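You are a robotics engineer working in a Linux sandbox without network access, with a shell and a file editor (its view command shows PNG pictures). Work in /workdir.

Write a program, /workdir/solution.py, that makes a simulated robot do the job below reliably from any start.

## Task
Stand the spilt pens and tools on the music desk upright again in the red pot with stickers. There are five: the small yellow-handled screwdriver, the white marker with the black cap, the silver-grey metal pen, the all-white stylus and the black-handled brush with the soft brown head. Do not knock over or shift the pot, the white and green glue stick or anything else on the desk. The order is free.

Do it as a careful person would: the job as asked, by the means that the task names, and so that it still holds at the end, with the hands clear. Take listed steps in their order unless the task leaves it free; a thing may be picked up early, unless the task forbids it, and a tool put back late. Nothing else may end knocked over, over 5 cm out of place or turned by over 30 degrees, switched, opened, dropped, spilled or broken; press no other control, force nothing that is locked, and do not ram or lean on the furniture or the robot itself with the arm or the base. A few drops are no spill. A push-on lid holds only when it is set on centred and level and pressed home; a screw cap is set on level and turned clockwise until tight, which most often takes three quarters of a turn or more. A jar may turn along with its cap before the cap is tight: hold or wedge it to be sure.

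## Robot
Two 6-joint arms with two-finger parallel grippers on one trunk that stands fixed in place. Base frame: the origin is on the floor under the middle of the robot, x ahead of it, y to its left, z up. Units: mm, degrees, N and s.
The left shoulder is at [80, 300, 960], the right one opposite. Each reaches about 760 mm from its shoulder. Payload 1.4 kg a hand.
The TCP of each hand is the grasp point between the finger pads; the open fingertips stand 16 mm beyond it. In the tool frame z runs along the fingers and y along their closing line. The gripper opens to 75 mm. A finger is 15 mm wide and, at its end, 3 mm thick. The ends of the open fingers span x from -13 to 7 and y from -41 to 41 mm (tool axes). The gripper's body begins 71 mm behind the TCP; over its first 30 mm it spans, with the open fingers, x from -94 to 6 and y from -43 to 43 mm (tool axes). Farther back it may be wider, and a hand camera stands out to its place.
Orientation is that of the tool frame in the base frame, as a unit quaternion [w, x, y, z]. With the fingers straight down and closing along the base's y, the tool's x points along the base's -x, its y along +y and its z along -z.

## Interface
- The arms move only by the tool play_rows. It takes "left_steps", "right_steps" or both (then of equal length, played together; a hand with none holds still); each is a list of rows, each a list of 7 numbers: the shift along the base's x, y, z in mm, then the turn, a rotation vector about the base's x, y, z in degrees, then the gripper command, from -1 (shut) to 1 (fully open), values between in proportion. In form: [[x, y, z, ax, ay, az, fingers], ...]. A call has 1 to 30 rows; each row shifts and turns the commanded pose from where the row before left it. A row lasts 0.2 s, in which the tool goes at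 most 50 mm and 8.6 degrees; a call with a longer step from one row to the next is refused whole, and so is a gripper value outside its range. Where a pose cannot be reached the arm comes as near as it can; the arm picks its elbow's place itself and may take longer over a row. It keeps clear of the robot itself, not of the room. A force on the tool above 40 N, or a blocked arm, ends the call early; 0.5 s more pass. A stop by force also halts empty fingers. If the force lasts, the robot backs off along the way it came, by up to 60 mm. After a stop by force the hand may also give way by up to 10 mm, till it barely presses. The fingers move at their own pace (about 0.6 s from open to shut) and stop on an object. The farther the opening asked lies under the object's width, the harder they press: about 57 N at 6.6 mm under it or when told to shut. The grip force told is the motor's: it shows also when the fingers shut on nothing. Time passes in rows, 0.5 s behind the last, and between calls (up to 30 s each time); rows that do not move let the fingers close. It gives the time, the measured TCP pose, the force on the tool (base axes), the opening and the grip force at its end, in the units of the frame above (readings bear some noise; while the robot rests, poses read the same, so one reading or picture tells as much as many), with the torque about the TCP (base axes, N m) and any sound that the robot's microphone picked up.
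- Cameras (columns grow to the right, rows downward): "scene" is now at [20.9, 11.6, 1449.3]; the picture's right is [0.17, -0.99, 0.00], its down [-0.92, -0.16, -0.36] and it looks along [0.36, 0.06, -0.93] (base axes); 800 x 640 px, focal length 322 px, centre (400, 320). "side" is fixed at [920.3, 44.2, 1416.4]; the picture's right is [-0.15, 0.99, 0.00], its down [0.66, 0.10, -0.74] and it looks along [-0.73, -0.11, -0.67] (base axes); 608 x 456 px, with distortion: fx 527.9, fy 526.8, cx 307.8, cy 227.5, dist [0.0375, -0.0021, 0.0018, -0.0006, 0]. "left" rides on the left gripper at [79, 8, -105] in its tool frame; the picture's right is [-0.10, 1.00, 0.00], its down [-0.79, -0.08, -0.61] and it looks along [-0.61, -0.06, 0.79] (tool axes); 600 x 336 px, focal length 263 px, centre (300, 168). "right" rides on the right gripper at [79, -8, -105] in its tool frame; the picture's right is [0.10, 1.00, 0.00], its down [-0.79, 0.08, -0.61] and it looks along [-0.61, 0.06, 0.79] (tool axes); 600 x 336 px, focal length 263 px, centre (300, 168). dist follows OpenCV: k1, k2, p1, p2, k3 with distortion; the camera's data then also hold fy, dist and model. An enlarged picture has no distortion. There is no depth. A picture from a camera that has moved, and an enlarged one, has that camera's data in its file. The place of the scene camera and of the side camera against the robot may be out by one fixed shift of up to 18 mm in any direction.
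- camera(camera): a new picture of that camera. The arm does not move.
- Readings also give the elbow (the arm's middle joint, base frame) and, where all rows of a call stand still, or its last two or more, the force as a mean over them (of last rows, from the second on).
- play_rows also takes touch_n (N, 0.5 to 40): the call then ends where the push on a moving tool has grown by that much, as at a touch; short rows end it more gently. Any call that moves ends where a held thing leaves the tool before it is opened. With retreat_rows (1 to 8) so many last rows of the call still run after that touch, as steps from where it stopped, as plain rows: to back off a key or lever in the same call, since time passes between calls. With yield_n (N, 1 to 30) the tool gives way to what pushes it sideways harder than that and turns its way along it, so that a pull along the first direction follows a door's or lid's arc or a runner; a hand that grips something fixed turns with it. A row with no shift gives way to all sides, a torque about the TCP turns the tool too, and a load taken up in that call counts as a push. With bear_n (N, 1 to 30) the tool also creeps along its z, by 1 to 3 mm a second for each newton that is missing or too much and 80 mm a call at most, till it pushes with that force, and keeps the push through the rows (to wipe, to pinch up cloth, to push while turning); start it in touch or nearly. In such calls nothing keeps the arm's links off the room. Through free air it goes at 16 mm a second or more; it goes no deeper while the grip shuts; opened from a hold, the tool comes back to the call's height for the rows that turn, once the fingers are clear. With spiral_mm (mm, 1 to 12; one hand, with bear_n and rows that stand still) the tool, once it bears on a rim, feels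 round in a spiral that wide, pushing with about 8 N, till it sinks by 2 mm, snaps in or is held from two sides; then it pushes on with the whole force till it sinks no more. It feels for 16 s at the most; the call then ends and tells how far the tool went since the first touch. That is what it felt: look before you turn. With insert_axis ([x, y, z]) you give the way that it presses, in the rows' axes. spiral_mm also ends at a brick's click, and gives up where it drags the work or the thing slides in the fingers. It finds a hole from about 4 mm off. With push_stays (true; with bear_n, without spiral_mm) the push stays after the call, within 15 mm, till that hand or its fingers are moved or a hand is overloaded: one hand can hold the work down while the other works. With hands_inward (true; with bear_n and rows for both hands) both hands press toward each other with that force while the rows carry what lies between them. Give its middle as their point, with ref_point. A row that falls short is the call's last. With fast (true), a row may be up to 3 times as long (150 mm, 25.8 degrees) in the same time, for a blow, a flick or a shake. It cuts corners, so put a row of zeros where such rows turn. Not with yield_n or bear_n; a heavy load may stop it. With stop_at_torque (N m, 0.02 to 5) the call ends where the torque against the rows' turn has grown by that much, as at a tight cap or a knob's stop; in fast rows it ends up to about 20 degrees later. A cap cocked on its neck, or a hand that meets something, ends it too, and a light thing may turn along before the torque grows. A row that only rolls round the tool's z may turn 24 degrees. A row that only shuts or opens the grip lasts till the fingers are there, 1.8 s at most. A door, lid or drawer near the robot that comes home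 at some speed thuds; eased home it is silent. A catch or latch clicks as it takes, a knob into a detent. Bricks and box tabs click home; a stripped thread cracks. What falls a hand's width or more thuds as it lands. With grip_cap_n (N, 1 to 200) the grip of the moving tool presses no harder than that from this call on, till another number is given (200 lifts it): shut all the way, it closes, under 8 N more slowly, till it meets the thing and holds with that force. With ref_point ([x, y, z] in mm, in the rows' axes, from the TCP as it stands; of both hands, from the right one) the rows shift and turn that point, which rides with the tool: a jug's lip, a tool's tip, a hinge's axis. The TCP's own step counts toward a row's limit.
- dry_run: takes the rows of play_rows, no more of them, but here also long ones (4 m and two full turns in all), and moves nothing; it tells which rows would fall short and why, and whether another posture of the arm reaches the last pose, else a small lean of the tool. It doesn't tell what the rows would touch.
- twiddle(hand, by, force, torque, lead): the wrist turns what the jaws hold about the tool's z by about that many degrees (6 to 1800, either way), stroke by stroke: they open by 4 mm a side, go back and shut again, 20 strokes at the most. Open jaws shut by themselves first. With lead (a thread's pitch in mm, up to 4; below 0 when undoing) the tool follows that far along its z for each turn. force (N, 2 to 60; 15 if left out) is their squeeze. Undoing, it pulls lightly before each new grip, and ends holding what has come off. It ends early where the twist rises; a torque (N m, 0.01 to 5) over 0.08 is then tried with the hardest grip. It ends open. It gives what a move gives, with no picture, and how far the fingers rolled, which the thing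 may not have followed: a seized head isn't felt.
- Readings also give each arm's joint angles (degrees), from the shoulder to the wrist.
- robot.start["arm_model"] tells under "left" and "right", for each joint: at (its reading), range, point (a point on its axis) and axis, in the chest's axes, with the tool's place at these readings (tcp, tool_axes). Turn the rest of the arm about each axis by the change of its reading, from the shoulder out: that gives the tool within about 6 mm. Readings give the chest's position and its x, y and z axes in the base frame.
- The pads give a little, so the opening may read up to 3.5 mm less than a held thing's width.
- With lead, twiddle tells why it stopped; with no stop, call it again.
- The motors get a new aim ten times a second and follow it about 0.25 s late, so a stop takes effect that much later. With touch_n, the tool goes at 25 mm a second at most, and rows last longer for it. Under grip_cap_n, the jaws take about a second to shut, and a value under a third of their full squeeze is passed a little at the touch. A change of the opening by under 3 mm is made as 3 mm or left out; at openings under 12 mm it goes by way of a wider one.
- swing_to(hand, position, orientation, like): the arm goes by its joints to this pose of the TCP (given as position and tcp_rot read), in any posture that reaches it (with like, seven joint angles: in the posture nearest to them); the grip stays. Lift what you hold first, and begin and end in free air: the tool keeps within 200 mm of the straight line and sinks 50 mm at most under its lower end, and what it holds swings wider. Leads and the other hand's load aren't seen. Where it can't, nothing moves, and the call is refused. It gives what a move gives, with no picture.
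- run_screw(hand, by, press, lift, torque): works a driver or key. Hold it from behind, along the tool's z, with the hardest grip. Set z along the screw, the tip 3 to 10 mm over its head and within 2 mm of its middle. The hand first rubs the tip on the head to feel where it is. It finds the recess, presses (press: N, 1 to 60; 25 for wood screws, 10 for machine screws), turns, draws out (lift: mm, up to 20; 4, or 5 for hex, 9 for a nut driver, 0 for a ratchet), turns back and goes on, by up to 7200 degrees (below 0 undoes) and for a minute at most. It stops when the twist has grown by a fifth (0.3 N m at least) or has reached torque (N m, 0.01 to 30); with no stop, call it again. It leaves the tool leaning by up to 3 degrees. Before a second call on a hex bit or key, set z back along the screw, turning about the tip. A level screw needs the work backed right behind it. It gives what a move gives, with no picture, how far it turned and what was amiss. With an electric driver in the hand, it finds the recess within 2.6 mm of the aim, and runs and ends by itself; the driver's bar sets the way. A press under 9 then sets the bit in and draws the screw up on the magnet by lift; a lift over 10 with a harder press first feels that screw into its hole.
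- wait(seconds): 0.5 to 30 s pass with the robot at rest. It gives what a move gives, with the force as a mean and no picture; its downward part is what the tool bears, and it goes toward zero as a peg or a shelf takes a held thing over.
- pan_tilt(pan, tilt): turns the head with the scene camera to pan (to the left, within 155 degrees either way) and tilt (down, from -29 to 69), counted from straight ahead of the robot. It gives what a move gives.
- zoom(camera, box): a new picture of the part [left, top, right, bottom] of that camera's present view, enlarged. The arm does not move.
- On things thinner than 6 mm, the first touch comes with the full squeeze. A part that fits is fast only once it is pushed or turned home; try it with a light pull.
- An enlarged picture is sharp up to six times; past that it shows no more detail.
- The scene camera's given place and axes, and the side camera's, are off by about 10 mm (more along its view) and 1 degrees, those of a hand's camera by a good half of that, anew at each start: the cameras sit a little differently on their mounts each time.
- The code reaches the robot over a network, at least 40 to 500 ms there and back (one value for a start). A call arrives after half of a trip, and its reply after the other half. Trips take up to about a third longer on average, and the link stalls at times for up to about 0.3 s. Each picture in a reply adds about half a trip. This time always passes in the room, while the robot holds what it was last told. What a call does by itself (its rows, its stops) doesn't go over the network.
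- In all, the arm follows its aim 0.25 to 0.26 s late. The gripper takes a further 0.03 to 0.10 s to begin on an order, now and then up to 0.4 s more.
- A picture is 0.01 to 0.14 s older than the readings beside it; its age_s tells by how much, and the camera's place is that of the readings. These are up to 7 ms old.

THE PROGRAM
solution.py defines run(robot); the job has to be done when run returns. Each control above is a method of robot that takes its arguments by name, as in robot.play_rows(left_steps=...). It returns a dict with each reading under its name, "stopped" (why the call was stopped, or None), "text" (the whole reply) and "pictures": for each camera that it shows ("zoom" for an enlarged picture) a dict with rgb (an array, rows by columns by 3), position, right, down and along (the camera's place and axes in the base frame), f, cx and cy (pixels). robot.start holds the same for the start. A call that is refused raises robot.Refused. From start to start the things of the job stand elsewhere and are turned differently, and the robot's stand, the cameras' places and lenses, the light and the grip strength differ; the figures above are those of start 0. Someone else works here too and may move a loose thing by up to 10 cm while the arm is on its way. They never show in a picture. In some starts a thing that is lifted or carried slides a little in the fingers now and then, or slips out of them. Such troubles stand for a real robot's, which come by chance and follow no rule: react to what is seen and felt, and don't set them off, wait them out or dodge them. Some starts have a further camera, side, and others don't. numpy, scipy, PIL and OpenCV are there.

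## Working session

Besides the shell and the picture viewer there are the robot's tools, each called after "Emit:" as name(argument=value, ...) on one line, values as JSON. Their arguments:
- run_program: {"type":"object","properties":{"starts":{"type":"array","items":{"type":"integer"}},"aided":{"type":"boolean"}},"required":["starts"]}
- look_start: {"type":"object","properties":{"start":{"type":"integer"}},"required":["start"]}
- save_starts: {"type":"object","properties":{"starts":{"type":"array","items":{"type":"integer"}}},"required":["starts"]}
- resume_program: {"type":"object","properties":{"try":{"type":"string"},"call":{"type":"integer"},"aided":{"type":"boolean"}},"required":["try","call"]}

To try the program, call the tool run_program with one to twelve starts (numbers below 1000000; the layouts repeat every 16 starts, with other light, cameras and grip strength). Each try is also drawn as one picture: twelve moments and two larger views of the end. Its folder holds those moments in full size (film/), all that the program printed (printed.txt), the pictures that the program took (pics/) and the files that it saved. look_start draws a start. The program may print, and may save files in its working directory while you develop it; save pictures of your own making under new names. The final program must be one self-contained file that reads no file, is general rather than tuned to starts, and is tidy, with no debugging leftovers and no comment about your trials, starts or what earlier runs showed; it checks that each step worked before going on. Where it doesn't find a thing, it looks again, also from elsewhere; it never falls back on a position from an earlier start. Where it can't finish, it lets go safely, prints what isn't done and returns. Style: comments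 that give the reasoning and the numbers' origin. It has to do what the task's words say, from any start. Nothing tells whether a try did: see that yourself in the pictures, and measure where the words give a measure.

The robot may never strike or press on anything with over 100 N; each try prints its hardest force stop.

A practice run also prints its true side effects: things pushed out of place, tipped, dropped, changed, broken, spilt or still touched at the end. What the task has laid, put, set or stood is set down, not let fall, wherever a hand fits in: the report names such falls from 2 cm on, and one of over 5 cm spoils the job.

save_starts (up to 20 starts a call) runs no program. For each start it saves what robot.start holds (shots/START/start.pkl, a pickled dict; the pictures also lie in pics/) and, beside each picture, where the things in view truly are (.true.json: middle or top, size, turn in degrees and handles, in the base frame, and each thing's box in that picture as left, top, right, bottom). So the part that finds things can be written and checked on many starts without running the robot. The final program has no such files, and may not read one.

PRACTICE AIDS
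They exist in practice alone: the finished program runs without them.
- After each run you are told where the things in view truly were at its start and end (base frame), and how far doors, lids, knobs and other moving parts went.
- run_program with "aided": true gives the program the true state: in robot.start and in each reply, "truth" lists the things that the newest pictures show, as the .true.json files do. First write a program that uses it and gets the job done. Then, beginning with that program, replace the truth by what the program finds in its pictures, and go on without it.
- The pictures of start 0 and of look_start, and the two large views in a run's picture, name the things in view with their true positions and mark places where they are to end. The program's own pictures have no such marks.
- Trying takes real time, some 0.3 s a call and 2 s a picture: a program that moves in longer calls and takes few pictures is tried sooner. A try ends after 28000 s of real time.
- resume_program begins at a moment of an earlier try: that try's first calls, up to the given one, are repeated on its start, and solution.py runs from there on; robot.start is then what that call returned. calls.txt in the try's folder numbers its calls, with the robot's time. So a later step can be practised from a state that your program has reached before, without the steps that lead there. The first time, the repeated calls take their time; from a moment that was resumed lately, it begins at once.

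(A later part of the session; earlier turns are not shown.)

Emit:
run_program(starts=[34,37,41,42,43,44,45,46,47,48,51,54], aided=true)

```text
start 34: the program ran to its end; ended at 422 s after 278 calls; force stops 0; side effects: none; picture: runs/020_start34/film.png
truly, at the start (base frame, mm): make-up brush middle [506.0, 123.0, 766.0], turned -83.0 degrees; pen pot middle [548.0, -41.0, 805.0], turned -108.0 degrees; small screwdriver middle [345.0, -40.0, 756.0], turned -90.0 degrees; fine marker middle [370.0, 160.0, 756.0], turned -90.0 degrees; steel pen middle [347.0, 135.0, 755.0], turned -90.0 degrees; stylus middle [343.0, 83.0, 754.0], turned -90.0 degrees; computer mouse middle [417.0, 311.0, 772.0], turned -76.0 degrees; mouse wheel middle [448.0, 319.0, 776.0], turned to -0.0 degrees (shut 0.0, open 360.0); mouse menu button middle [452.0, 303.0, 776.0], slid to -0.0 (shut 0.0, open 1.0); mouse main button middle [444.0, 335.0, 776.0], slid to -0.0 (shut 0.0, open 1.0); keypad enter key middle [385.0, 374.0, 777.0], slid to -0.0 (shut 0.0, open 4.0); keypad plus key middle [423.0, 374.0, 777.0], slid to -0.0 (shut 0.0, open 4.0); keypad minus key middle [452.0, 374.0, 777.0], slid to -0.0 (shut 0.0, open 4.0); keypad three key middle [395.0, 393.0, 777.0], slid to -0.0 (shut 0.0, open 4.0); keypad six key middle [414.0, 393.0, 777.0], slid to -0.0 (shut 0.0, open 4.0); keypad dot key middle [376.0, 393.0, 777.0], slid to -0.0 (shut 0.0, open 4.0)
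truly, at the end (base frame, mm): make-up brush middle [563.0, -56.0, 838.0], turned 12.0 degrees; pen pot middle [548.0, -41.0, 805.0], turned -108.0 degrees; small screwdriver middle [549.0, -40.0, 810.0], turned -140.0 degrees; fine marker middle [533.0, -32.0, 818.0], turned -119.0 degrees; steel pen middle [543.0, -34.0, 827.0], turned -141.0 degrees; stylus middle [561.0, -21.0, 815.0], turned -170.0 degrees; computer mouse middle [417.0, 311.0, 772.0], turned -76.0 degrees; mouse wheel middle [448.0, 319.0, 776.0], turned to -0.0 degrees (shut 0.0, open 360.0); mouse menu button middle [452.0, 303.0, 776.0], slid to -0.0 (shut 0.0, open 1.0); mouse main button middle [444.0, 335.0, 776.0], slid to -0.0 (shut 0.0, open 1.0); keypad enter key middle [385.0, 374.0, 777.0], slid to -0.0 (shut 0.0, open 4.0); keypad plus key middle [423.0, 374.0, 777.0], slid to -0.0 (shut 0.0, open 4.0); keypad minus key middle [452.0, 374.0, 777.0], slid to -0.0 (shut 0.0, open 4.0); keypad three key middle [395.0, 393.0, 777.0], slid to -0.0 (shut 0.0, open 4.0); keypad six key middle [414.0, 393.0, 777.0], slid to -0.0 (shut 0.0, open 4.0); keypad dot key middle [376.0, 393.0, 777.0], slid to -0.0 (shut 0.0, open 4.0)
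truly, parts that move: mouse wheel turns from 0 (shut) to 360 (open) degrees: -0 at the start, -0 to -0 on the way, -0 at the end; mouse menu button slides from 0 (shut) to 1 (open) mm: -0 at the start, -0 to -0 on the way, -0 at the end; mouse main button slides from 0 (shut) to 1 (open) mm: -0 at the start, -0 to -0 on the way, -0 at the end; keypad enter key slides from 0 (shut) to 4 (open) mm: -0 at the start, -0 to -0 on the way, -0 at the end; keypad plus key slides from 0 (shut) to 4 (open) mm: -0 at the start, -0 to -0 on the way, -0 at the end; keypad minus key slides from 0 (shut) to 4 (open) mm: -0 at the start, -0 to -0 on the way, -0 at the end; keypad three key slides from 0 (shut) to 4 (open) mm: -0 at the start, -0 to -0 on the way, -0 at the end; keypad six key slides from 0 (shut) to 4 (open) mm: -0 at the start, -0 to -0 on the way, -0 at the end
All five stand in the pot.

start 37: the program ran to its end; ended at 503 s after 293 calls; force stops 0; side effects: none; picture: runs/020_start37/film.png
truly, at the start (base frame, mm): make-up brush middle [499.0, 109.0, 766.0], turned 81.0 degrees; pen pot middle [620.0, -73.0, 805.0], turned 15.0 degrees; small screwdriver middle [345.0, -90.0, 756.0], turned -90.0 degrees; fine marker middle [370.0, 110.0, 756.0], turned -90.0 degrees; steel pen middle [347.0, 85.0, 755.0], turned -90.0 degrees; stylus middle [343.0, 33.0, 754.0], turned -90.0 degrees; keypad enter key middle [385.0, 324.0, 777.0], slid to -0.0 (shut 0.0, open 4.0); keypad plus key middle [423.0, 324.0, 777.0], slid to -0.0 (shut 0.0, open 4.0); keypad three key middle [395.0, 343.0, 777.0], slid to -0.0 (shut 0.0, open 4.0); keypad six key middle [414.0, 343.0, 777.0], slid to -0.0 (shut 0.0, open 4.0); keypad dot key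 middle [376.0, 343.0, 777.0], slid to -0.0 (shut 0.0, open 4.0); mouse main button middle [444.0, 285.0, 776.0], slid to -0.0 (shut 0.0, open 1.0); keypad nine key middle [433.0, 343.0, 777.0], slid to -0.0 (shut 0.0, open 4.0); keypad minus key middle [452.0, 324.0, 777.0], slid to -0.0 (shut 0.0, open 4.0); mouse wheel middle [448.0, 269.0, 776.0], turned to -0.0 degrees (shut 0.0, open 360.0); keypad two key middle [395.0, 362.0, 777.0], slid to -0.0 (shut 0.0, open 4.0)
truly, at the end (base frame, mm): make-up brush middle [619.0, -79.0, 836.0], turned -1.0 degrees; pen pot middle [620.0, -73.0, 805.0], turned 15.0 degrees; small screwdriver middle [622.0, -71.0, 809.0], turned 118.0 degrees; fine marker middle [628.0, -91.0, 819.0], turned -120.0 degrees; steel pen middle [635.0, -55.0, 822.0], turned -160.0 degrees; stylus middle [629.0, -63.0, 813.0], turned -136.0 degrees; keypad enter key middle [385.0, 324.0, 777.0], slid to -0.0 (shut 0.0, open 4.0); keypad plus key middle [423.0, 324.0, 777.0], slid to -0.0 (shut 0.0, open 4.0); keypad three key middle [395.0, 343.0, 777.0], slid to -0.0 (shut 0.0, open 4.0); keypad six key middle [414.0, 343.0, 777.0], slid to -0.0 (shut 0.0, open 4.0); keypad dot key middle [376.0, 343.0, 777.0], slid to -0.0 (shut 0.0, open 4.0); mouse main button middle [444.0, 285.0, 776.0], slid to -0.0 (shut 0.0, open 1.0); keypad nine key middle [433.0, 343.0, 777.0], slid to -0.0 (shut 0.0, open 4.0); mouse wheel middle [448.0, 269.0, 776.0], turned to -0.0 degrees (shut 0.0, open 360.0); keypad minus key middle [452.0, 324.0, 777.0], slid to -0.0 (shut 0.0, open 4.0); computer mouse middle [417.0, 261.0, 772.0], turned -76.0 degrees
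truly, parts that move: keypad enter key slides from 0 (shut) to 4 (open) mm: -0 at the start, -0 to -0 on the way, -0 at the end; keypad plus key slides from 0 (shut) to 4 (open) mm: -0 at the start, -0 to -0 on the way, -0 at the end; keypad three key slides from 0 (shut) to 4 (open) mm: -0 at the start, -0 to -0 on the way, -0 at the end; keypad six key slides from 0 (shut) to 4 (open) mm: -0 at the start, -0 to -0 on the way, -0 at the end; keypad dot key slides from 0 (shut) to 4 (open) mm: -0 at the start, -0 to -0 on the way, -0 at the end; mouse main button slides from 0 (shut) to 1 (open) mm: -0 at the start, -0 to -0 on the way, -0 at the end; keypad nine key slides from 0 (shut) to 4 (open) mm: -0 at the start, -0 to -0 on the way, -0 at the end; keypad minus key slides from 0 (shut) to 4 (open) mm: -0 at the start, -0 to -0 on the way, -0 at the end
screwdriver: it is no longer under the fingers
All five stand in the pot.

start 41: the program ran to its end; ended at 423 s after 285 calls; force stops 0; side effects: none; picture: runs/020_start41/film.png
truly, at the start (base frame, mm): make-up brush middle [487.0, 105.0, 766.0], turned 151.0 degrees; pen pot middle [482.0, -48.0, 805.0], turned -75.0 degrees; small screwdriver middle [295.0, -40.0, 756.0], turned -90.0 degrees; fine marker middle [320.0, 160.0, 756.0], turned -90.0 degrees; steel pen middle [297.0, 135.0, 755.0], turned -90.0 degrees; stylus middle [293.0, 83.0, 754.0], turned -90.0 degrees; mouse menu button middle [402.0, 303.0, 776.0], slid to -0.0 (shut 0.0, open 1.0); mouse wheel middle [398.0, 319.0, 776.0], turned to -0.0 degrees (shut 0.0, open 360.0); mouse main button middle [394.0, 335.0, 776.0], slid to -0.0 (shut 0.0, open 1.0); computer mouse middle [367.0, 311.0, 772.0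], turned -76.0 degrees; keypad minus key middle [402.0, 374.0, 777.0], slid to -0.0 (shut 0.0, open 4.0); keypad plus key middle [373.0, 374.0, 777.0], slid to -0.0 (shut 0.0, open 4.0); keypad star key middle [402.0, 393.0, 777.0], slid to -0.0 (shut 0.0, open 4.0); keypad nine key middle [383.0, 393.0, 777.0], slid to -0.0 (shut 0.0, open 4.0); keypad enter key middle [335.0, 374.0, 777.0], slid to -0.0 (shut 0.0, open 4.0); keypad six key middle [364.0, 393.0, 777.0], slid to -0.0 (shut 0.0, open 4.0)
truly, at the end (base frame, mm): make-up brush middle [495.0, -49.0, 840.0], turned -6.0 degrees; pen pot middle [482.0, -48.0, 805.0], turned -75.0 degrees; small screwdriver middle [479.0, -60.0, 811.0], turned -157.0 degrees; fine marker middle [498.0, -36.0, 819.0], turned 2.0 degrees; steel pen middle [482.0, -73.0, 823.0], turned -115.0 degrees; stylus middle [493.0, -64.0, 815.0], turned -133.0 degrees; mouse menu button middle [402.0, 303.0, 776.0], slid to -0.0 (shut 0.0, open 1.0); mouse wheel middle [398.0, 319.0, 776.0], turned to -0.0 degrees (shut 0.0, open 360.0); mouse main button middle [394.0, 335.0, 776.0], slid to -0.0 (shut 0.0, open 1.0); computer mouse middle [367.0, 311.0, 772.0], turned -76.0 degrees; keypad minus key middle [402.0, 374.0, 777.0], slid to -0.0 (shut 0.0, open 4.0); keypad plus key middle [373.0, 374.0, 777.0], slid to -0.0 (shut 0.0, open 4.0); keypad star key middle [402.0, 393.0, 777.0], slid to -0.0 (shut 0.0, open 4.0); keypad nine key middle [383.0, 393.0, 777.0], slid to -0.0 (shut 0.0, open 4.0); keypad enter key middle [335.0, 374.0, 777.0], slid to -0.0 (shut 0.0, open 4.0); keypad six key middle [364.0, 393.0, 777.0], slid to -0.0 (shut 0.0, open 4.0)
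truly, parts that move: mouse menu button slides from 0 (shut) to 1 (open) mm: -0 at the start, -0 to -0 on the way, -0 at the end; mouse wheel turns from 0 (shut) to 360 (open) degrees: -0 at the start, -0 to -0 on the way, -0 at the end; mouse main button slides from 0 (shut) to 1 (open) mm: -0 at the start, -0 to -0 on the way, -0 at the end; keypad minus key slides from 0 (shut) to 4 (open) mm: -0 at the start, -0 to -0 on the way, -0 at the end; keypad plus key slides from 0 (shut) to 4 (open) mm: -0 at the start, -0 to -0 on the way, -0 at the end; keypad star key slides from 0 (shut) to 4 (open) mm: -0 at the start, -0 to -0 on the way, -0 at the end; keypad nine key slides from 0 (shut) to 4 (open) mm: -0 at the start, -0 to -0 on the way, -0 at the end; keypad enter key slides from 0 (shut) to 4 (open) mm: -0 at the start, -0 to -0 on the way, -0 at the end
All five stand in the pot.

start 42: the program ran to its end; ended at 474 s after 316 calls; force stops 0; side effects: none; picture: runs/020_start42/film.png
truly, at the start (base frame, mm): make-up brush middle [477.0, 61.0, 766.0], turned 172.0 degrees; pen pot middle [460.0, -94.0, 805.0], turned -56.0 degrees; small screwdriver middle [295.0, -90.0, 756.0], turned -90.0 degrees; fine marker middle [320.0, 110.0, 756.0], turned -90.0 degrees; steel pen middle [297.0, 85.0, 755.0], turned -90.0 degrees; stylus middle [293.0, 33.0, 754.0], turned -90.0 degrees; mouse main button middle [394.0, 285.0, 776.0], slid to -0.0 (shut 0.0, open 1.0); keypad minus key middle [402.0, 324.0, 777.0], slid to -0.0 (shut 0.0, open 4.0); keypad plus key middle [373.0, 324.0, 777.0], slid to -0.0 (shut 0.0, open 4.0); mouse wheel middle [398.0, 269.0, 776.0], turned to -0.0 degrees (shut 0.0, open 360.0); keypad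 star key middle [402.0, 343.0, 777.0], slid to -0.0 (shut 0.0, open 4.0); keypad nine key middle [383.0, 343.0, 777.0], slid to -0.0 (shut 0.0, open 4.0); mouse menu button middle [402.0, 253.0, 776.0], slid to -0.0 (shut 0.0, open 1.0); keypad six key middle [364.0, 343.0, 777.0], slid to -0.0 (shut 0.0, open 4.0); keypad slash key middle [402.0, 361.0, 777.0], slid to -0.0 (shut 0.0, open 4.0); keypad eight key middle [383.0, 362.0, 777.0], slid to -0.0 (shut 0.0, open 4.0)
truly, at the end (base frame, mm): make-up brush middle [474.0, -106.0, 834.0], turned -14.0 degrees; pen pot middle [470.0, -93.0, 805.0], turned -57.0 degrees; small screwdriver middle [470.0, -90.0, 810.0], turned 66.0 degrees; fine marker middle [471.0, -78.0, 819.0], turned 85.0 degrees; steel pen middle [490.0, -108.0, 823.0], turned -52.0 degrees; stylus middle [480.0, -73.0, 815.0], turned -78.0 degrees; mouse main button middle [394.0, 285.0, 776.0], slid to -0.0 (shut 0.0, open 1.0); keypad minus key middle [402.0, 324.0, 777.0], slid to -0.0 (shut 0.0, open 4.0); mouse wheel middle [398.0, 269.0, 776.0], turned to -0.0 degrees (shut 0.0, open 360.0); keypad plus key middle [373.0, 324.0, 777.0], slid to -0.0 (shut 0.0, open 4.0); keypad star key middle [402.0, 343.0, 777.0], slid to -0.0 (shut 0.0, open 4.0); mouse menu button middle [402.0, 253.0, 776.0], slid to -0.0 (shut 0.0, open 1.0); keypad nine key middle [383.0, 343.0, 777.0], slid to -0.0 (shut 0.0, open 4.0); keypad six key middle [364.0, 343.0, 777.0], slid to -0.0 (shut 0.0, open 4.0); keypad slash key middle [402.0, 361.0, 777.0], slid to -0.0 (shut 0.0, open 4.0); keypad eight key middle [383.0, 362.0, 777.0], slid to -0.0 (shut 0.0, open 4.0)
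truly, parts that move: mouse main button slides from 0 (shut) to 1 (open) mm: -0 at the start, -0 to -0 on the way, -0 at the end; keypad minus key slides from 0 (shut) to 4 (open) mm: -0 at the start, -0 to -0 on the way, -0 at the end; keypad plus key slides from 0 (shut) to 4 (open) mm: -0 at the start, -0 to -0 on the way, -0 at the end; mouse wheel turns from 0 (shut) to 360 (open) degrees: -0 at the start, -0 to -0 on the way, -0 at the end; keypad star key slides from 0 (shut) to 4 (open) mm: -0 at the start, -0 to -0 on the way, -0 at the end; keypad nine key slides from 0 (shut) to 4 (open) mm: -0 at the start, -0 to -0 on the way, -0 at the end; mouse menu button slides from 0 (shut) to 1 (open) mm: -0 at the start, -0 to -0 on the way, -0 at the end; keypad six key slides from 0 (shut) to 4 (open) mm: -0 at the start, -0 to -0 on the way, -0 at the end
All five stand in the pot.

start 43: the program ran to its end; ended at 425 s after 262 calls; force stops 0; side effects: none; picture: runs/020_start43/film.png
truly, at the start (base frame, mm): make-up brush middle [531.0, 126.0, 766.0], turned 3.0 degrees; pen pot middle [496.0, -1.0, 805.0], turned -141.0 degrees; small screwdriver middle [295.0, -40.0, 756.0], turned -90.0 degrees; fine marker middle [320.0, 160.0, 756.0], turned -90.0 degrees; steel pen middle [297.0, 135.0, 755.0], turned -90.0 degrees; stylus middle [293.0, 83.0, 754.0], turned -90.0 degrees; mouse menu button middle [402.0, 303.0, 776.0], slid to -0.0 (shut 0.0, open 1.0); mouse wheel middle [398.0, 319.0, 776.0], turned to -0.0 degrees (shut 0.0, open 360.0); mouse main button middle [394.0, 335.0, 776.0], slid to -0.0 (shut 0.0, open 1.0); computer mouse middle [367.0, 311.0, 772.0], turned -76.0 degrees; keypad minus key middle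 [402.0, 374.0, 777.0], slid to -0.0 (shut 0.0, open 4.0); keypad plus key middle [373.0, 374.0, 777.0], slid to -0.0 (shut 0.0, open 4.0); keypad star key middle [402.0, 393.0, 777.0], slid to -0.0 (shut 0.0, open 4.0); keypad nine key middle [383.0, 393.0, 777.0], slid to -0.0 (shut 0.0, open 4.0); keypad enter key middle [335.0, 374.0, 777.0], slid to -0.0 (shut 0.0, open 4.0); keypad six key middle [364.0, 393.0, 777.0], slid to -0.0 (shut 0.0, open 4.0)
truly, at the end (base frame, mm): make-up brush middle [504.0, -14.0, 838.0], turned 29.0 degrees; pen pot middle [497.0, -1.0, 805.0], turned -141.0 degrees; small screwdriver middle [496.0, 0.0, 811.0], turned -54.0 degrees; fine marker middle [516.0, -6.0, 822.0], turned -125.0 degrees; steel pen middle [509.0, 21.0, 823.0], turned -127.0 degrees; stylus middle [509.0, 7.0, 815.0], turned -154.0 degrees; mouse menu button middle [402.0, 303.0, 776.0], slid to -0.0 (shut 0.0, open 1.0); mouse wheel middle [398.0, 319.0, 776.0], turned to -0.0 degrees (shut 0.0, open 360.0); mouse main button middle [394.0, 335.0, 776.0], slid to -0.0 (shut 0.0, open 1.0); computer mouse middle [367.0, 311.0, 772.0], turned -76.0 degrees; keypad minus key middle [402.0, 374.0, 777.0], slid to -0.0 (shut 0.0, open 4.0); keypad plus key middle [373.0, 374.0, 777.0], slid to -0.0 (shut 0.0, open 4.0); keypad star key middle [402.0, 393.0, 777.0], slid to -0.0 (shut 0.0, open 4.0); keypad nine key middle [383.0, 393.0, 777.0], slid to -0.0 (shut 0.0, open 4.0); keypad enter key middle [335.0, 374.0, 777.0], slid to -0.0 (shut 0.0, open 4.0); keypad six key middle [364.0, 393.0, 777.0], slid to -0.0 (shut 0.0, open 4.0)
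truly, parts that move: mouse menu button slides from 0 (shut) to 1 (open) mm: -0 at the start, -0 to -0 on the way, -0 at the end; mouse wheel turns from 0 (shut) to 360 (open) degrees: -0 at the start, -0 to -0 on the way, -0 at the end; mouse main button slides from 0 (shut) to 1 (open) mm: -0 at the start, -0 to -0 on the way, -0 at the end; keypad minus key slides from 0 (shut) to 4 (open) mm: -0 at the start, -0 to -0 on the way, -0 at the end; keypad plus key slides from 0 (shut) to 4 (open) mm: -0 at the start, -0 to -0 on the way, -0 at the end; keypad star key slides from 0 (shut) to 4 (open) mm: -0 at the start, -0 to -0 on the way, -0 at the end; keypad nine key slides from 0 (shut) to 4 (open) mm: -0 at the start, -0 to -0 on the way, -0 at the end; keypad enter key slides from 0 (shut) to 4 (open) mm: -0 at the start, -0 to -0 on the way, -0 at the end
All five stand in the pot.

start 44: the program ran to its end; ended at 443 s after 260 calls; force stops 0; side effects: none; picture: runs/020_start44/film.png
truly, at the start (base frame, mm): make-up brush middle [516.0, 69.0, 766.0], turned 176.0 degrees; pen pot middle [504.0, -91.0, 805.0], turned -36.0 degrees; small screwdriver middle [295.0, -90.0, 756.0], turned -90.0 degrees; fine marker middle [320.0, 110.0, 756.0], turned -90.0 degrees; steel pen middle [297.0, 85.0, 755.0], turned -90.0 degrees; stylus middle [293.0, 33.0, 754.0], turned -90.0 degrees; keypad minus key middle [402.0, 324.0, 777.0], slid to -0.0 (shut 0.0, open 4.0); mouse main button middle [394.0, 285.0, 776.0], slid to -0.0 (shut 0.0, open 1.0); keypad plus key middle [373.0, 324.0, 777.0], slid to -0.0 (shut 0.0, open 4.0); mouse wheel middle [398.0, 269.0, 776.0], turned to -0.0 degrees (shut 0.0, open 360.0); keypad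 star key middle [402.0, 343.0, 777.0], slid to -0.0 (shut 0.0, open 4.0); keypad nine key middle [383.0, 343.0, 777.0], slid to -0.0 (shut 0.0, open 4.0); mouse menu button middle [402.0, 253.0, 776.0], slid to -0.0 (shut 0.0, open 1.0); keypad six key middle [364.0, 343.0, 777.0], slid to -0.0 (shut 0.0, open 4.0); keypad slash key middle [402.0, 361.0, 777.0], slid to -0.0 (shut 0.0, open 4.0); keypad eight key middle [383.0, 362.0, 777.0], slid to -0.0 (shut 0.0, open 4.0)
truly, at the end (base frame, mm): make-up brush middle [511.0, -100.0, 837.0], turned 35.0 degrees; pen pot middle [504.0, -91.0, 805.0], turned -36.0 degrees; small screwdriver middle [505.0, -89.0, 810.0], turned -78.0 degrees; fine marker middle [529.0, -99.0, 823.0], turned -123.0 degrees; steel pen middle [521.0, -70.0, 825.0], turned -140.0 degrees; stylus middle [508.0, -79.0, 812.0], turned -97.0 degrees; mouse main button middle [394.0, 285.0, 776.0], slid to -0.0 (shut 0.0, open 1.0); keypad minus key middle [402.0, 324.0, 777.0], slid to -0.0 (shut 0.0, open 4.0); keypad plus key middle [373.0, 324.0, 777.0], slid to -0.0 (shut 0.0, open 4.0); mouse wheel middle [398.0, 269.0, 776.0], turned to -0.0 degrees (shut 0.0, open 360.0); keypad star key middle [402.0, 343.0, 777.0], slid to -0.0 (shut 0.0, open 4.0); keypad nine key middle [383.0, 343.0, 777.0], slid to -0.0 (shut 0.0, open 4.0); mouse menu button middle [402.0, 253.0, 776.0], slid to -0.0 (shut 0.0, open 1.0); keypad six key middle [364.0, 343.0, 777.0], slid to -0.0 (shut 0.0, open 4.0); keypad slash key middle [402.0, 361.0, 777.0], slid to -0.0 (shut 0.0, open 4.0); keypad eight key middle [383.0, 362.0, 777.0], slid to -0.0 (shut 0.0, open 4.0)
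truly, parts that move: keypad minus key slides from 0 (shut) to 4 (open) mm: -0 at the start, -0 to -0 on the way, -0 at the end; mouse main button slides from 0 (shut) to 1 (open) mm: -0 at the start, -0 to -0 on the way, -0 at the end; keypad plus key slides from 0 (shut) to 4 (open) mm: -0 at the start, -0 to -0 on the way, -0 at the end; mouse wheel turns from 0 (shut) to 360 (open) degrees: -0 at the start, -0 to -0 on the way, -0 at the end; keypad star key slides from 0 (shut) to 4 (open) mm: -0 at the start, -0 to -0 on the way, -0 at the end; keypad nine key slides from 0 (shut) to 4 (open) mm: -0 at the start, -0 to -0 on the way, -0 at the end; mouse menu button slides from 0 (shut) to 1 (open) mm: -0 at the start, -0 to -0 on the way, -0 at the end; keypad six key slides from 0 (shut) to 4 (open) mm: -0 at the start, -0 to -0 on the way, -0 at the end
All five stand in the pot.

start 45: the program ran to its end; ended at 365 s after 244 calls; force stops 0; side effects: none; picture: runs/020_start45/film.png
truly, at the start (base frame, mm): make-up brush middle [490.0, 80.0, 766.0], turned -90.0 degrees; pen pot middle [583.0, -57.0, 805.0], turned 102.0 degrees; small screwdriver middle [295.0, -90.0, 756.0], turned -90.0 degrees; fine marker middle [320.0, 110.0, 756.0], turned -90.0 degrees; steel pen middle [297.0, 85.0, 755.0], turned -90.0 degrees; stylus middle [293.0, 33.0, 754.0], turned -90.0 degrees; mouse main button middle [394.0, 285.0, 776.0], slid to -0.0 (shut 0.0, open 1.0); keypad minus key middle [402.0, 324.0, 777.0], slid to -0.0 (shut 0.0, open 4.0); mouse wheel middle [398.0, 269.0, 776.0], turned to -0.0 degrees (shut 0.0, open 360.0); keypad plus key middle [373.0, 324.0, 777.0], slid to -0.0 (shut 0.0, open 4.0); keypad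 star key middle [402.0, 343.0, 777.0], slid to -0.0 (shut 0.0, open 4.0); keypad nine key middle [383.0, 343.0, 777.0], slid to -0.0 (shut 0.0, open 4.0); mouse menu button middle [402.0, 253.0, 776.0], slid to -0.0 (shut 0.0, open 1.0); keypad six key middle [364.0, 343.0, 777.0], slid to -0.0 (shut 0.0, open 4.0); keypad slash key middle [402.0, 361.0, 777.0], slid to -0.0 (shut 0.0, open 4.0); keypad eight key middle [383.0, 362.0, 777.0], slid to -0.0 (shut 0.0, open 4.0)
truly, at the end (base frame, mm): make-up brush middle [589.0, -61.0, 835.0], turned 8.0 degrees; pen pot middle [586.0, -57.0, 805.0], turned 103.0 degrees; small screwdriver middle [587.0, -55.0, 809.0], turned -51.0 degrees; fine marker middle [598.0, -75.0, 819.0], turned -109.0 degrees; steel pen middle [599.0, -37.0, 823.0], turned -137.0 degrees; stylus middle [592.0, -46.0, 813.0], turned -92.0 degrees; mouse main button middle [394.0, 285.0, 776.0], slid to -0.0 (shut 0.0, open 1.0); keypad minus key middle [402.0, 324.0, 777.0], slid to -0.0 (shut 0.0, open 4.0); mouse wheel middle [398.0, 269.0, 776.0], turned to -0.0 degrees (shut 0.0, open 360.0); keypad plus key middle [373.0, 324.0, 777.0], slid to -0.0 (shut 0.0, open 4.0); keypad star key middle [402.0, 343.0, 777.0], slid to -0.0 (shut 0.0, open 4.0); keypad nine key middle [383.0, 343.0, 777.0], slid to -0.0 (shut 0.0, open 4.0); mouse menu button middle [402.0, 253.0, 776.0], slid to -0.0 (shut 0.0, open 1.0); keypad six key middle [364.0, 343.0, 777.0], slid to -0.0 (shut 0.0, open 4.0); keypad slash key middle [402.0, 361.0, 777.0], slid to -0.0 (shut 0.0, open 4.0); keypad eight key middle [383.0, 362.0, 777.0], slid to -0.0 (shut 0.0, open 4.0)
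truly, parts that move: mouse main button slides from 0 (shut) to 1 (open) mm: -0 at the start, -0 to -0 on the way, -0 at the end; keypad minus key slides from 0 (shut) to 4 (open) mm: -0 at the start, -0 to -0 on the way, -0 at the end; mouse wheel turns from 0 (shut) to 360 (open) degrees: -0 at the start, -0 to -0 on the way, -0 at the end; keypad plus key slides from 0 (shut) to 4 (open) mm: -0 at the start, -0 to -0 on the way, -0 at the end; keypad star key slides from 0 (shut) to 4 (open) mm: -0 at the start, -0 to -0 on the way, -0 at the end; keypad nine key slides from 0 (shut) to 4 (open) mm: -0 at the start, -0 to -0 on the way, -0 at the end; mouse menu button slides from 0 (shut) to 1 (open) mm: -0 at the start, -0 to -0 on the way, -0 at the end; keypad six key slides from 0 (shut) to 4 (open) mm: -0 at the start, -0 to -0 on the way, -0 at the end
All five stand in the pot.

start 46: the program ran to its end; ended at 397 s after 275 calls; force stops 0; side effects: none; picture: runs/020_start46/film.png
truly, at the start (base frame, mm): make-up brush middle [551.0, 94.0, 766.0], turned 10.0 degrees; pen pot middle [531.0, -83.0, 805.0], turned -121.0 degrees; small screwdriver middle [345.0, -90.0, 756.0], turned -90.0 degrees; fine marker middle [370.0, 110.0, 756.0], turned -90.0 degrees; steel pen middle [347.0, 85.0, 755.0], turned -90.0 degrees; stylus middle [343.0, 33.0, 754.0], turned -90.0 degrees; keypad enter key middle [385.0, 324.0, 777.0], slid to -0.0 (shut 0.0, open 4.0); keypad plus key middle [423.0, 324.0, 777.0], slid to -0.0 (shut 0.0, open 4.0); keypad three key middle [395.0, 343.0, 777.0], slid to -0.0 (shut 0.0, open 4.0); keypad six key middle [414.0, 343.0, 777.0], slid to -0.0 (shut 0.0, open 4.0); keypad dot key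 middle [376.0, 343.0, 777.0], slid to -0.0 (shut 0.0, open 4.0); mouse main button middle [444.0, 285.0, 776.0], slid to -0.0 (shut 0.0, open 1.0); keypad nine key middle [433.0, 343.0, 777.0], slid to -0.0 (shut 0.0, open 4.0); keypad minus key middle [452.0, 324.0, 777.0], slid to -0.0 (shut 0.0, open 4.0); keypad two key middle [395.0, 362.0, 777.0], slid to -0.0 (shut 0.0, open 4.0); mouse wheel middle [448.0, 269.0, 776.0], turned to -0.0 degrees (shut 0.0, open 360.0)
truly, at the end (base frame, mm): make-up brush middle [543.0, -101.0, 835.0], turned 20.0 degrees; pen pot middle [531.0, -83.0, 805.0], turned -122.0 degrees; small screwdriver middle [530.0, -77.0, 810.0], turned -13.0 degrees; fine marker middle [536.0, -55.0, 822.0], turned 67.0 degrees; steel pen middle [541.0, -86.0, 819.0], turned -122.0 degrees; stylus middle [532.0, -66.0, 813.0], turned 139.0 degrees; keypad enter key middle [385.0, 324.0, 777.0], slid to -0.0 (shut 0.0, open 4.0); keypad plus key middle [423.0, 324.0, 777.0], slid to -0.0 (shut 0.0, open 4.0); keypad three key middle [395.0, 343.0, 777.0], slid to -0.0 (shut 0.0, open 4.0); keypad six key middle [414.0, 343.0, 777.0], slid to -0.0 (shut 0.0, open 4.0); keypad dot key middle [376.0, 343.0, 777.0], slid to -0.0 (shut 0.0, open 4.0); mouse main button middle [444.0, 285.0, 776.0], slid to -0.0 (shut 0.0, open 1.0); keypad nine key middle [433.0, 343.0, 777.0], slid to -0.0 (shut 0.0, open 4.0); keypad minus key middle [452.0, 324.0, 777.0], slid to -0.0 (shut 0.0, open 4.0); mouse wheel middle [448.0, 269.0, 776.0], turned to -0.0 degrees (shut 0.0, open 360.0); keypad two key middle [395.0, 362.0, 777.0], slid to -0.0 (shut 0.0, open 4.0)
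truly, parts that move: keypad enter key slides from 0 (shut) to 4 (open) mm: -0 at the start, -0 to -0 on the way, -0 at the end; keypad plus key slides from 0 (shut) to 4 (open) mm: -0 at the start, -0 to -0 on the way, -0 at the end; keypad three key slides from 0 (shut) to 4 (open) mm: -0 at the start, -0 to -0 on the way, -0 at the end; keypad six key slides from 0 (shut) to 4 (open) mm: -0 at the start, -0 to -0 on the way, -0 at the end; keypad dot key slides from 0 (shut) to 4 (open) mm: -0 at the start, -0 to -0 on the way, -0 at the end; mouse main button slides from 0 (shut) to 1 (open) mm: -0 at the start, -0 to -0 on the way, -0 at the end; keypad nine key slides from 0 (shut) to 4 (open) mm: -0 at the start, -0 to -0 on the way, -0 at the end; keypad minus key slides from 0 (shut) to 4 (open) mm: -0 at the start, -0 to -0 on the way, -0 at the end
marker: it is no longer under the fingers
All five stand in the pot.

start 47: the program ran to its end; ended at 501 s after 303 calls; force stops 0; side effects: none; picture: runs/020_start47/film.png
truly, at the start (base frame, mm): make-up brush middle [388.0, -9.0, 766.0], turned -6.0 degrees; pen pot middle [453.0, -104.0, 805.0], turned -8.0 degrees; small screwdriver middle [295.0, -90.0, 756.0], turned -90.0 degrees; fine marker middle [320.0, 110.0, 756.0], turned -90.0 degrees; steel pen middle [297.0, 85.0, 755.0], turned -90.0 degrees; stylus middle [293.0, 33.0, 754.0], turned -90.0 degrees; mouse main button middle [394.0, 285.0, 776.0], slid to -0.0 (shut 0.0, open 1.0); keypad minus key middle [402.0, 324.0, 777.0], slid to -0.0 (shut 0.0, open 4.0); keypad plus key middle [373.0, 324.0, 777.0], slid to -0.0 (shut 0.0, open 4.0); mouse wheel middle [398.0, 269.0, 776.0], turned to -0.0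 degrees (shut 0.0, open 360.0); keypad star key middle [402.0, 343.0, 777.0], slid to -0.0 (shut 0.0, open 4.0); keypad nine key middle [383.0, 343.0, 777.0], slid to -0.0 (shut 0.0, open 4.0); mouse menu button middle [402.0, 253.0, 776.0], slid to -0.0 (shut 0.0, open 1.0); keypad six key middle [364.0, 343.0, 777.0], slid to -0.0 (shut 0.0, open 4.0); keypad slash key middle [402.0, 361.0, 777.0], slid to -0.0 (shut 0.0, open 4.0); keypad eight key middle [383.0, 362.0, 777.0], slid to -0.0 (shut 0.0, open 4.0)
truly, at the end (base frame, mm): make-up brush middle [460.0, -101.0, 838.0], turned 33.0 degrees; pen pot middle [453.0, -104.0, 805.0], turned -8.0 degrees; small screwdriver middle [457.0, -96.0, 810.0], turned -100.0 degrees; fine marker middle [463.0, -83.0, 820.0], turned 85.0 degrees; steel pen middle [464.0, -122.0, 822.0], turned -121.0 degrees; stylus middle [471.0, -85.0, 816.0], turned -59.0 degrees; mouse main button middle [394.0, 285.0, 776.0], slid to -0.0 (shut 0.0, open 1.0); keypad minus key middle [402.0, 324.0, 777.0], slid to -0.0 (shut 0.0, open 4.0); mouse wheel middle [398.0, 269.0, 776.0], turned to -0.0 degrees (shut 0.0, open 360.0); keypad plus key middle [373.0, 324.0, 777.0], slid to -0.0 (shut 0.0, open 4.0); keypad star key middle [402.0, 343.0, 777.0], slid to -0.0 (shut 0.0, open 4.0); keypad nine key middle [383.0, 343.0, 777.0], slid to -0.0 (shut 0.0, open 4.0); mouse menu button middle [402.0, 253.0, 776.0], slid to -0.0 (shut 0.0, open 1.0); keypad six key middle [364.0, 343.0, 777.0], slid to -0.0 (shut 0.0, open 4.0); keypad slash key middle [402.0, 361.0, 777.0], slid to -0.0 (shut 0.0, open 4.0); keypad eight key middle [383.0, 362.0, 777.0], slid to -0.0 (shut 0.0, open 4.0)
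truly, parts that move: mouse main button slides from 0 (shut) to 1 (open) mm: -0 at the start, -0 to -0 on the way, -0 at the end; keypad minus key slides from 0 (shut) to 4 (open) mm: -0 at the start, -0 to -0 on the way, -0 at the end; keypad plus key slides from 0 (shut) to 4 (open) mm: -0 at the start, -0 to -0 on the way, -0 at the end; mouse wheel turns from 0 (shut) to 360 (open) degrees: -0 at the start, -0 to -0 on the way, -0 at the end; keypad star key slides from 0 (shut) to 4 (open) mm: -0 at the start, -0 to -0 on the way, -0 at the end; keypad nine key slides from 0 (shut) to 4 (open) mm: -0 at the start, -0 to -0 on the way, -0 at the end; mouse menu button slides from 0 (shut) to 1 (open) mm: -0 at the start, -0 to -0 on the way, -0 at the end; keypad six key slides from 0 (shut) to 4 (open) mm: -0 at the start, -0 to -0 on the way, -0 at the end
marker: it is no longer under the fingers
All five stand in the pot.

start 48: the program ran to its end; ended at 329 s after 238 calls; force stops 0; side effects: none; picture: runs/020_start48/film.png
truly, at the start (base frame, mm): make-up brush middle [492.0, 58.0, 766.0], turned 150.0 degrees; pen pot middle [535.0, -97.0, 805.0], turned -162.0 degrees; small screwdriver middle [295.0, -90.0, 756.0], turned -90.0 degrees; fine marker middle [320.0, 110.0, 756.0], turned -90.0 degrees; steel pen middle [297.0, 85.0, 755.0], turned -90.0 degrees; stylus middle [293.0, 33.0, 754.0], turned -90.0 degrees; mouse main button middle [394.0, 285.0, 776.0], slid to -0.0 (shut 0.0, open 1.0); keypad minus key middle [402.0, 324.0, 777.0], slid to -0.0 (shut 0.0, open 4.0); mouse wheel middle [398.0, 269.0, 776.0], turned to -0.0 degrees (shut 0.0, open 360.0); keypad plus key middle [373.0, 324.0, 777.0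], slid to -0.0 (shut 0.0, open 4.0); keypad star key middle [402.0, 343.0, 777.0], slid to -0.0 (shut 0.0, open 4.0); keypad nine key middle [383.0, 343.0, 777.0], slid to -0.0 (shut 0.0, open 4.0); mouse menu button middle [402.0, 253.0, 776.0], slid to -0.0 (shut 0.0, open 1.0); keypad six key middle [364.0, 343.0, 777.0], slid to -0.0 (shut 0.0, open 4.0); keypad slash key middle [402.0, 361.0, 777.0], slid to -0.0 (shut 0.0, open 4.0); keypad eight key middle [383.0, 362.0, 777.0], slid to -0.0 (shut 0.0, open 4.0)
truly, at the end (base frame, mm): make-up brush middle [544.0, -112.0, 835.0], turned 25.0 degrees; pen pot middle [531.0, -99.0, 805.0], turned -158.0 degrees; small screwdriver middle [535.0, -96.0, 811.0], turned 47.0 degrees; fine marker middle [519.0, -107.0, 817.0], turned -151.0 degrees; steel pen middle [525.0, -127.0, 824.0], turned -119.0 degrees; stylus middle [526.0, -114.0, 813.0], turned -80.0 degrees; mouse main button middle [394.0, 285.0, 776.0], slid to -0.0 (shut 0.0, open 1.0); keypad minus key middle [402.0, 324.0, 777.0], slid to -0.0 (shut 0.0, open 4.0); mouse wheel middle [398.0, 269.0, 776.0], turned to -0.0 degrees (shut 0.0, open 360.0); keypad plus key middle [373.0, 324.0, 777.0], slid to -0.0 (shut 0.0, open 4.0); keypad star key middle [402.0, 343.0, 777.0], slid to -0.0 (shut 0.0, open 4.0); keypad nine key middle [383.0, 343.0, 777.0], slid to -0.0 (shut 0.0, open 4.0); mouse menu button middle [402.0, 253.0, 776.0], slid to -0.0 (shut 0.0, open 1.0); keypad six key middle [364.0, 343.0, 777.0], slid to -0.0 (shut 0.0, open 4.0); keypad slash key middle [402.0, 361.0, 777.0], slid to -0.0 (shut 0.0, open 4.0); keypad eight key middle [383.0, 362.0, 777.0], slid to -0.0 (shut 0.0, open 4.0)
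truly, parts that move: mouse main button slides from 0 (shut) to 1 (open) mm: -0 at the start, -0 to -0 on the way, -0 at the end; keypad minus key slides from 0 (shut) to 4 (open) mm: -0 at the start, -0 to -0 on the way, -0 at the end; mouse wheel turns from 0 (shut) to 360 (open) degrees: -0 at the start, -0 to -0 on the way, -0 at the end; keypad plus key slides from 0 (shut) to 4 (open) mm: -0 at the start, -0 to -0 on the way, -0 at the end; keypad star key slides from 0 (shut) to 4 (open) mm: -0 at the start, -0 to -0 on the way, -0 at the end; keypad nine key slides from 0 (shut) to 4 (open) mm: -0 at the start, -0 to -0 on the way, -0 at the end; mouse menu button slides from 0 (shut) to 1 (open) mm: -0 at the start, -0 to -0 on the way, -0 at the end; keypad six key slides from 0 (shut) to 4 (open) mm: -0 at the start, -0 to -0 on the way, -0 at the end
All five stand in the pot.

start 51: the program ran to its end; ended at 612 s after 338 calls; force stops 0; side effects: none; picture: runs/020_start51/film.png
truly, at the start (base frame, mm): make-up brush middle [491.0, 29.0, 766.0], turned -169.0 degrees; pen pot middle [381.0, -112.0, 805.0], turned 158.0 degrees; small screwdriver middle [245.0, -140.0, 756.0], turned -90.0 degrees; fine marker middle [270.0, 60.0, 756.0], turned -90.0 degrees; steel pen middle [247.0, 35.0, 755.0], turned -90.0 degrees; stylus middle [243.0, -17.0, 754.0], turned -90.0 degrees; keypad star key middle [352.0, 293.0, 777.0], slid to -0.0 (shut 0.0, open 4.0); keypad slash key middle [352.0, 311.0, 777.0], slid to -0.0 (shut 0.0, open 4.0); keypad minus key middle [352.0, 274.0, 777.0], slid to -0.0 (shut 0.0, open 4.0); keypad number-lock key middle [352.0, 330.0, 777.0], slid to -0.0 (shut 0.0, open 4.0); pause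 key middle [379.0, 354.0, 777.0], slid to -0.0 (shut 0.0, open 4.0); keypad nine key middle [333.0, 293.0, 777.0], slid to -0.0 (shut 0.0, open 4.0); keypad eight key middle [333.0, 312.0, 777.0], slid to -0.0 (shut 0.0, open 4.0); page-up key middle [352.0, 354.0, 777.0], slid to -0.0 (shut 0.0, open 4.0); keypad seven key middle [333.0, 331.0, 777.0], slid to -0.0 (shut 0.0, open 4.0); scroll key middle [379.0, 373.0, 777.0], slid to -0.0 (shut 0.0, open 4.0)
truly, at the end (base frame, mm): make-up brush middle [417.0, -117.0, 835.0], turned -33.0 degrees; pen pot middle [416.0, -116.0, 805.0], turned 158.0 degrees; small screwdriver middle [402.0, -116.0, 816.0], turned -60.0 degrees; fine marker middle [425.0, -122.0, 817.0], turned -106.0 degrees; steel pen middle [431.0, -132.0, 823.0], turned -46.0 degrees; stylus middle [418.0, -139.0, 815.0], turned -52.0 degrees; keypad star key middle [352.0, 293.0, 777.0], slid to -0.0 (shut 0.0, open 4.0); keypad slash key middle [352.0, 311.0, 777.0], slid to -0.0 (shut 0.0, open 4.0); keypad minus key middle [352.0, 274.0, 777.0], slid to -0.0 (shut 0.0, open 4.0); keypad number-lock key middle [352.0, 330.0, 777.0], slid to -0.0 (shut 0.0, open 4.0); pause key middle [379.0, 354.0, 777.0], slid to -0.0 (shut 0.0, open 4.0); keypad nine key middle [333.0, 293.0, 777.0], slid to -0.0 (shut 0.0, open 4.0); keypad eight key middle [333.0, 312.0, 777.0], slid to -0.0 (shut 0.0, open 4.0); keypad seven key middle [333.0, 331.0, 777.0], slid to -0.0 (shut 0.0, open 4.0); page-up key middle [352.0, 354.0, 777.0], slid to -0.0 (shut 0.0, open 4.0); scroll key middle [379.0, 373.0, 777.0], slid to -0.0 (shut 0.0, open 4.0)
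truly, parts that move: keypad star key slides from 0 (shut) to 4 (open) mm: -0 at the start, -0 to -0 on the way, -0 at the end; keypad slash key slides from 0 (shut) to 4 (open) mm: -0 at the start, -0 to -0 on the way, -0 at the end; keypad minus key slides from 0 (shut) to 4 (open) mm: -0 at the start, -0 to -0 on the way, -0 at the end; keypad number-lock key slides from 0 (shut) to 4 (open) mm: -0 at the start, -0 to -0 on the way, -0 at the end; pause key slides from 0 (shut) to 4 (open) mm: -0 at the start, -0 to -0 on the way, -0 at the end; keypad nine key slides from 0 (shut) to 4 (open) mm: -0 at the start, -0 to -0 on the way, -0 at the end; keypad eight key slides from 0 (shut) to 4 (open) mm: -0 at the start, -0 to -0 on the way, -0 at the end; page-up key slides from 0 (shut) to 4 (open) mm: -0 at the start, -0 to -0 on the way, -0 at the end
screwdriver: the right arm stopped: it fell short
screwdriver: the right arm stopped: it fell short
All five stand in the pot.

start 54: the program ran to its end; ended at 585 s after 327 calls; force stops 0; side effects: none; picture: runs/020_start54/film.png
truly, at the start (base frame, mm): make-up brush middle [525.0, 85.0, 766.0], turned 170.0 degrees; pen pot middle [565.0, -102.0, 805.0], turned 83.0 degrees; small screwdriver middle [295.0, -90.0, 756.0], turned -90.0 degrees; fine marker middle [320.0, 110.0, 756.0], turned -90.0 degrees; steel pen middle [297.0, 85.0, 755.0], turned -90.0 degrees; stylus middle [293.0, 33.0, 754.0], turned -90.0 degrees; mouse main button middle [394.0, 285.0, 776.0], slid to -0.0 (shut 0.0, open 1.0); keypad minus key middle [402.0, 324.0, 777.0], slid to -0.0 (shut 0.0, open 4.0); mouse wheel middle [398.0, 269.0, 776.0], turned to -0.0 degrees (shut 0.0, open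 360.0); keypad plus key middle [373.0, 324.0, 777.0], slid to -0.0 (shut 0.0, open 4.0); keypad star key middle [402.0, 343.0, 777.0], slid to -0.0 (shut 0.0, open 4.0); keypad nine key middle [383.0, 343.0, 777.0], slid to -0.0 (shut 0.0, open 4.0); mouse menu button middle [402.0, 253.0, 776.0], slid to -0.0 (shut 0.0, open 1.0); keypad six key middle [364.0, 343.0, 777.0], slid to -0.0 (shut 0.0, open 4.0); keypad slash key middle [402.0, 361.0, 777.0], slid to -0.0 (shut 0.0, open 4.0); keypad eight key middle [383.0, 362.0, 777.0], slid to -0.0 (shut 0.0, open 4.0)
truly, at the end (base frame, mm): make-up brush middle [582.0, -118.0, 836.0], turned 27.0 degrees; pen pot middle [568.0, -100.0, 805.0], turned 81.0 degrees; small screwdriver middle [572.0, -106.0, 810.0], turned -64.0 degrees; fine marker middle [573.0, -93.0, 816.0], turned -151.0 degrees; steel pen middle [568.0, -85.0, 823.0], turned 81.0 degrees; stylus middle [572.0, -74.0, 816.0], turned -93.0 degrees; mouse main button middle [394.0, 285.0, 776.0], slid to -0.0 (shut 0.0, open 1.0); keypad minus key middle [402.0, 324.0, 777.0], slid to -0.0 (shut 0.0, open 4.0); mouse wheel middle [398.0, 269.0, 776.0], turned to -0.0 degrees (shut 0.0, open 360.0); keypad plus key middle [373.0, 324.0, 777.0], slid to -0.0 (shut 0.0, open 4.0); keypad star key middle [402.0, 343.0, 777.0], slid to -0.0 (shut 0.0, open 4.0); keypad nine key middle [383.0, 343.0, 777.0], slid to -0.0 (shut 0.0, open 4.0); mouse menu button middle [402.0, 253.0, 776.0], slid to -0.0 (shut 0.0, open 1.0); keypad six key middle [364.0, 343.0, 777.0], slid to -0.0 (shut 0.0, open 4.0); keypad slash key middle [402.0, 361.0, 777.0], slid to -0.0 (shut 0.0, open 4.0); keypad eight key middle [383.0, 362.0, 777.0], slid to -0.0 (shut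 0.0, open 4.0)
truly, parts that move: mouse main button slides from 0 (shut) to 1 (open) mm: -0 at the start, -0 to -0 on the way, -0 at the end; keypad minus key slides from 0 (shut) to 4 (open) mm: -0 at the start, -0 to -0 on the way, -0 at the end; mouse wheel turns from 0 (shut) to 360 (open) degrees: -0 at the start, -0 to -0 on the way, -0 at the end; keypad plus key slides from 0 (shut) to 4 (open) mm: -0 at the start, -0 to -0 on the way, -0 at the end; keypad star key slides from 0 (shut) to 4 (open) mm: -0 at the start, -0 to -0 on the way, -0 at the end; keypad nine key slides from 0 (shut) to 4 (open) mm: -0 at the start, -0 to -0 on the way, -0 at the end; mouse menu button slides from 0 (shut) to 1 (open) mm: -0 at the start, -0 to -0 on the way, -0 at the end; keypad six key slides from 0 (shut) to 4 (open) mm: -0 at the start, -0 to -0 on the way, -0 at the end
metal pen: it is no longer under the fingers
metal pen: the left arm stopped: stopped in row 8 (left hand): the held thing left the tool; the commanded pose is now the measured one
brush: its lower end does not settle over the pot
All five stand in the pot.
```

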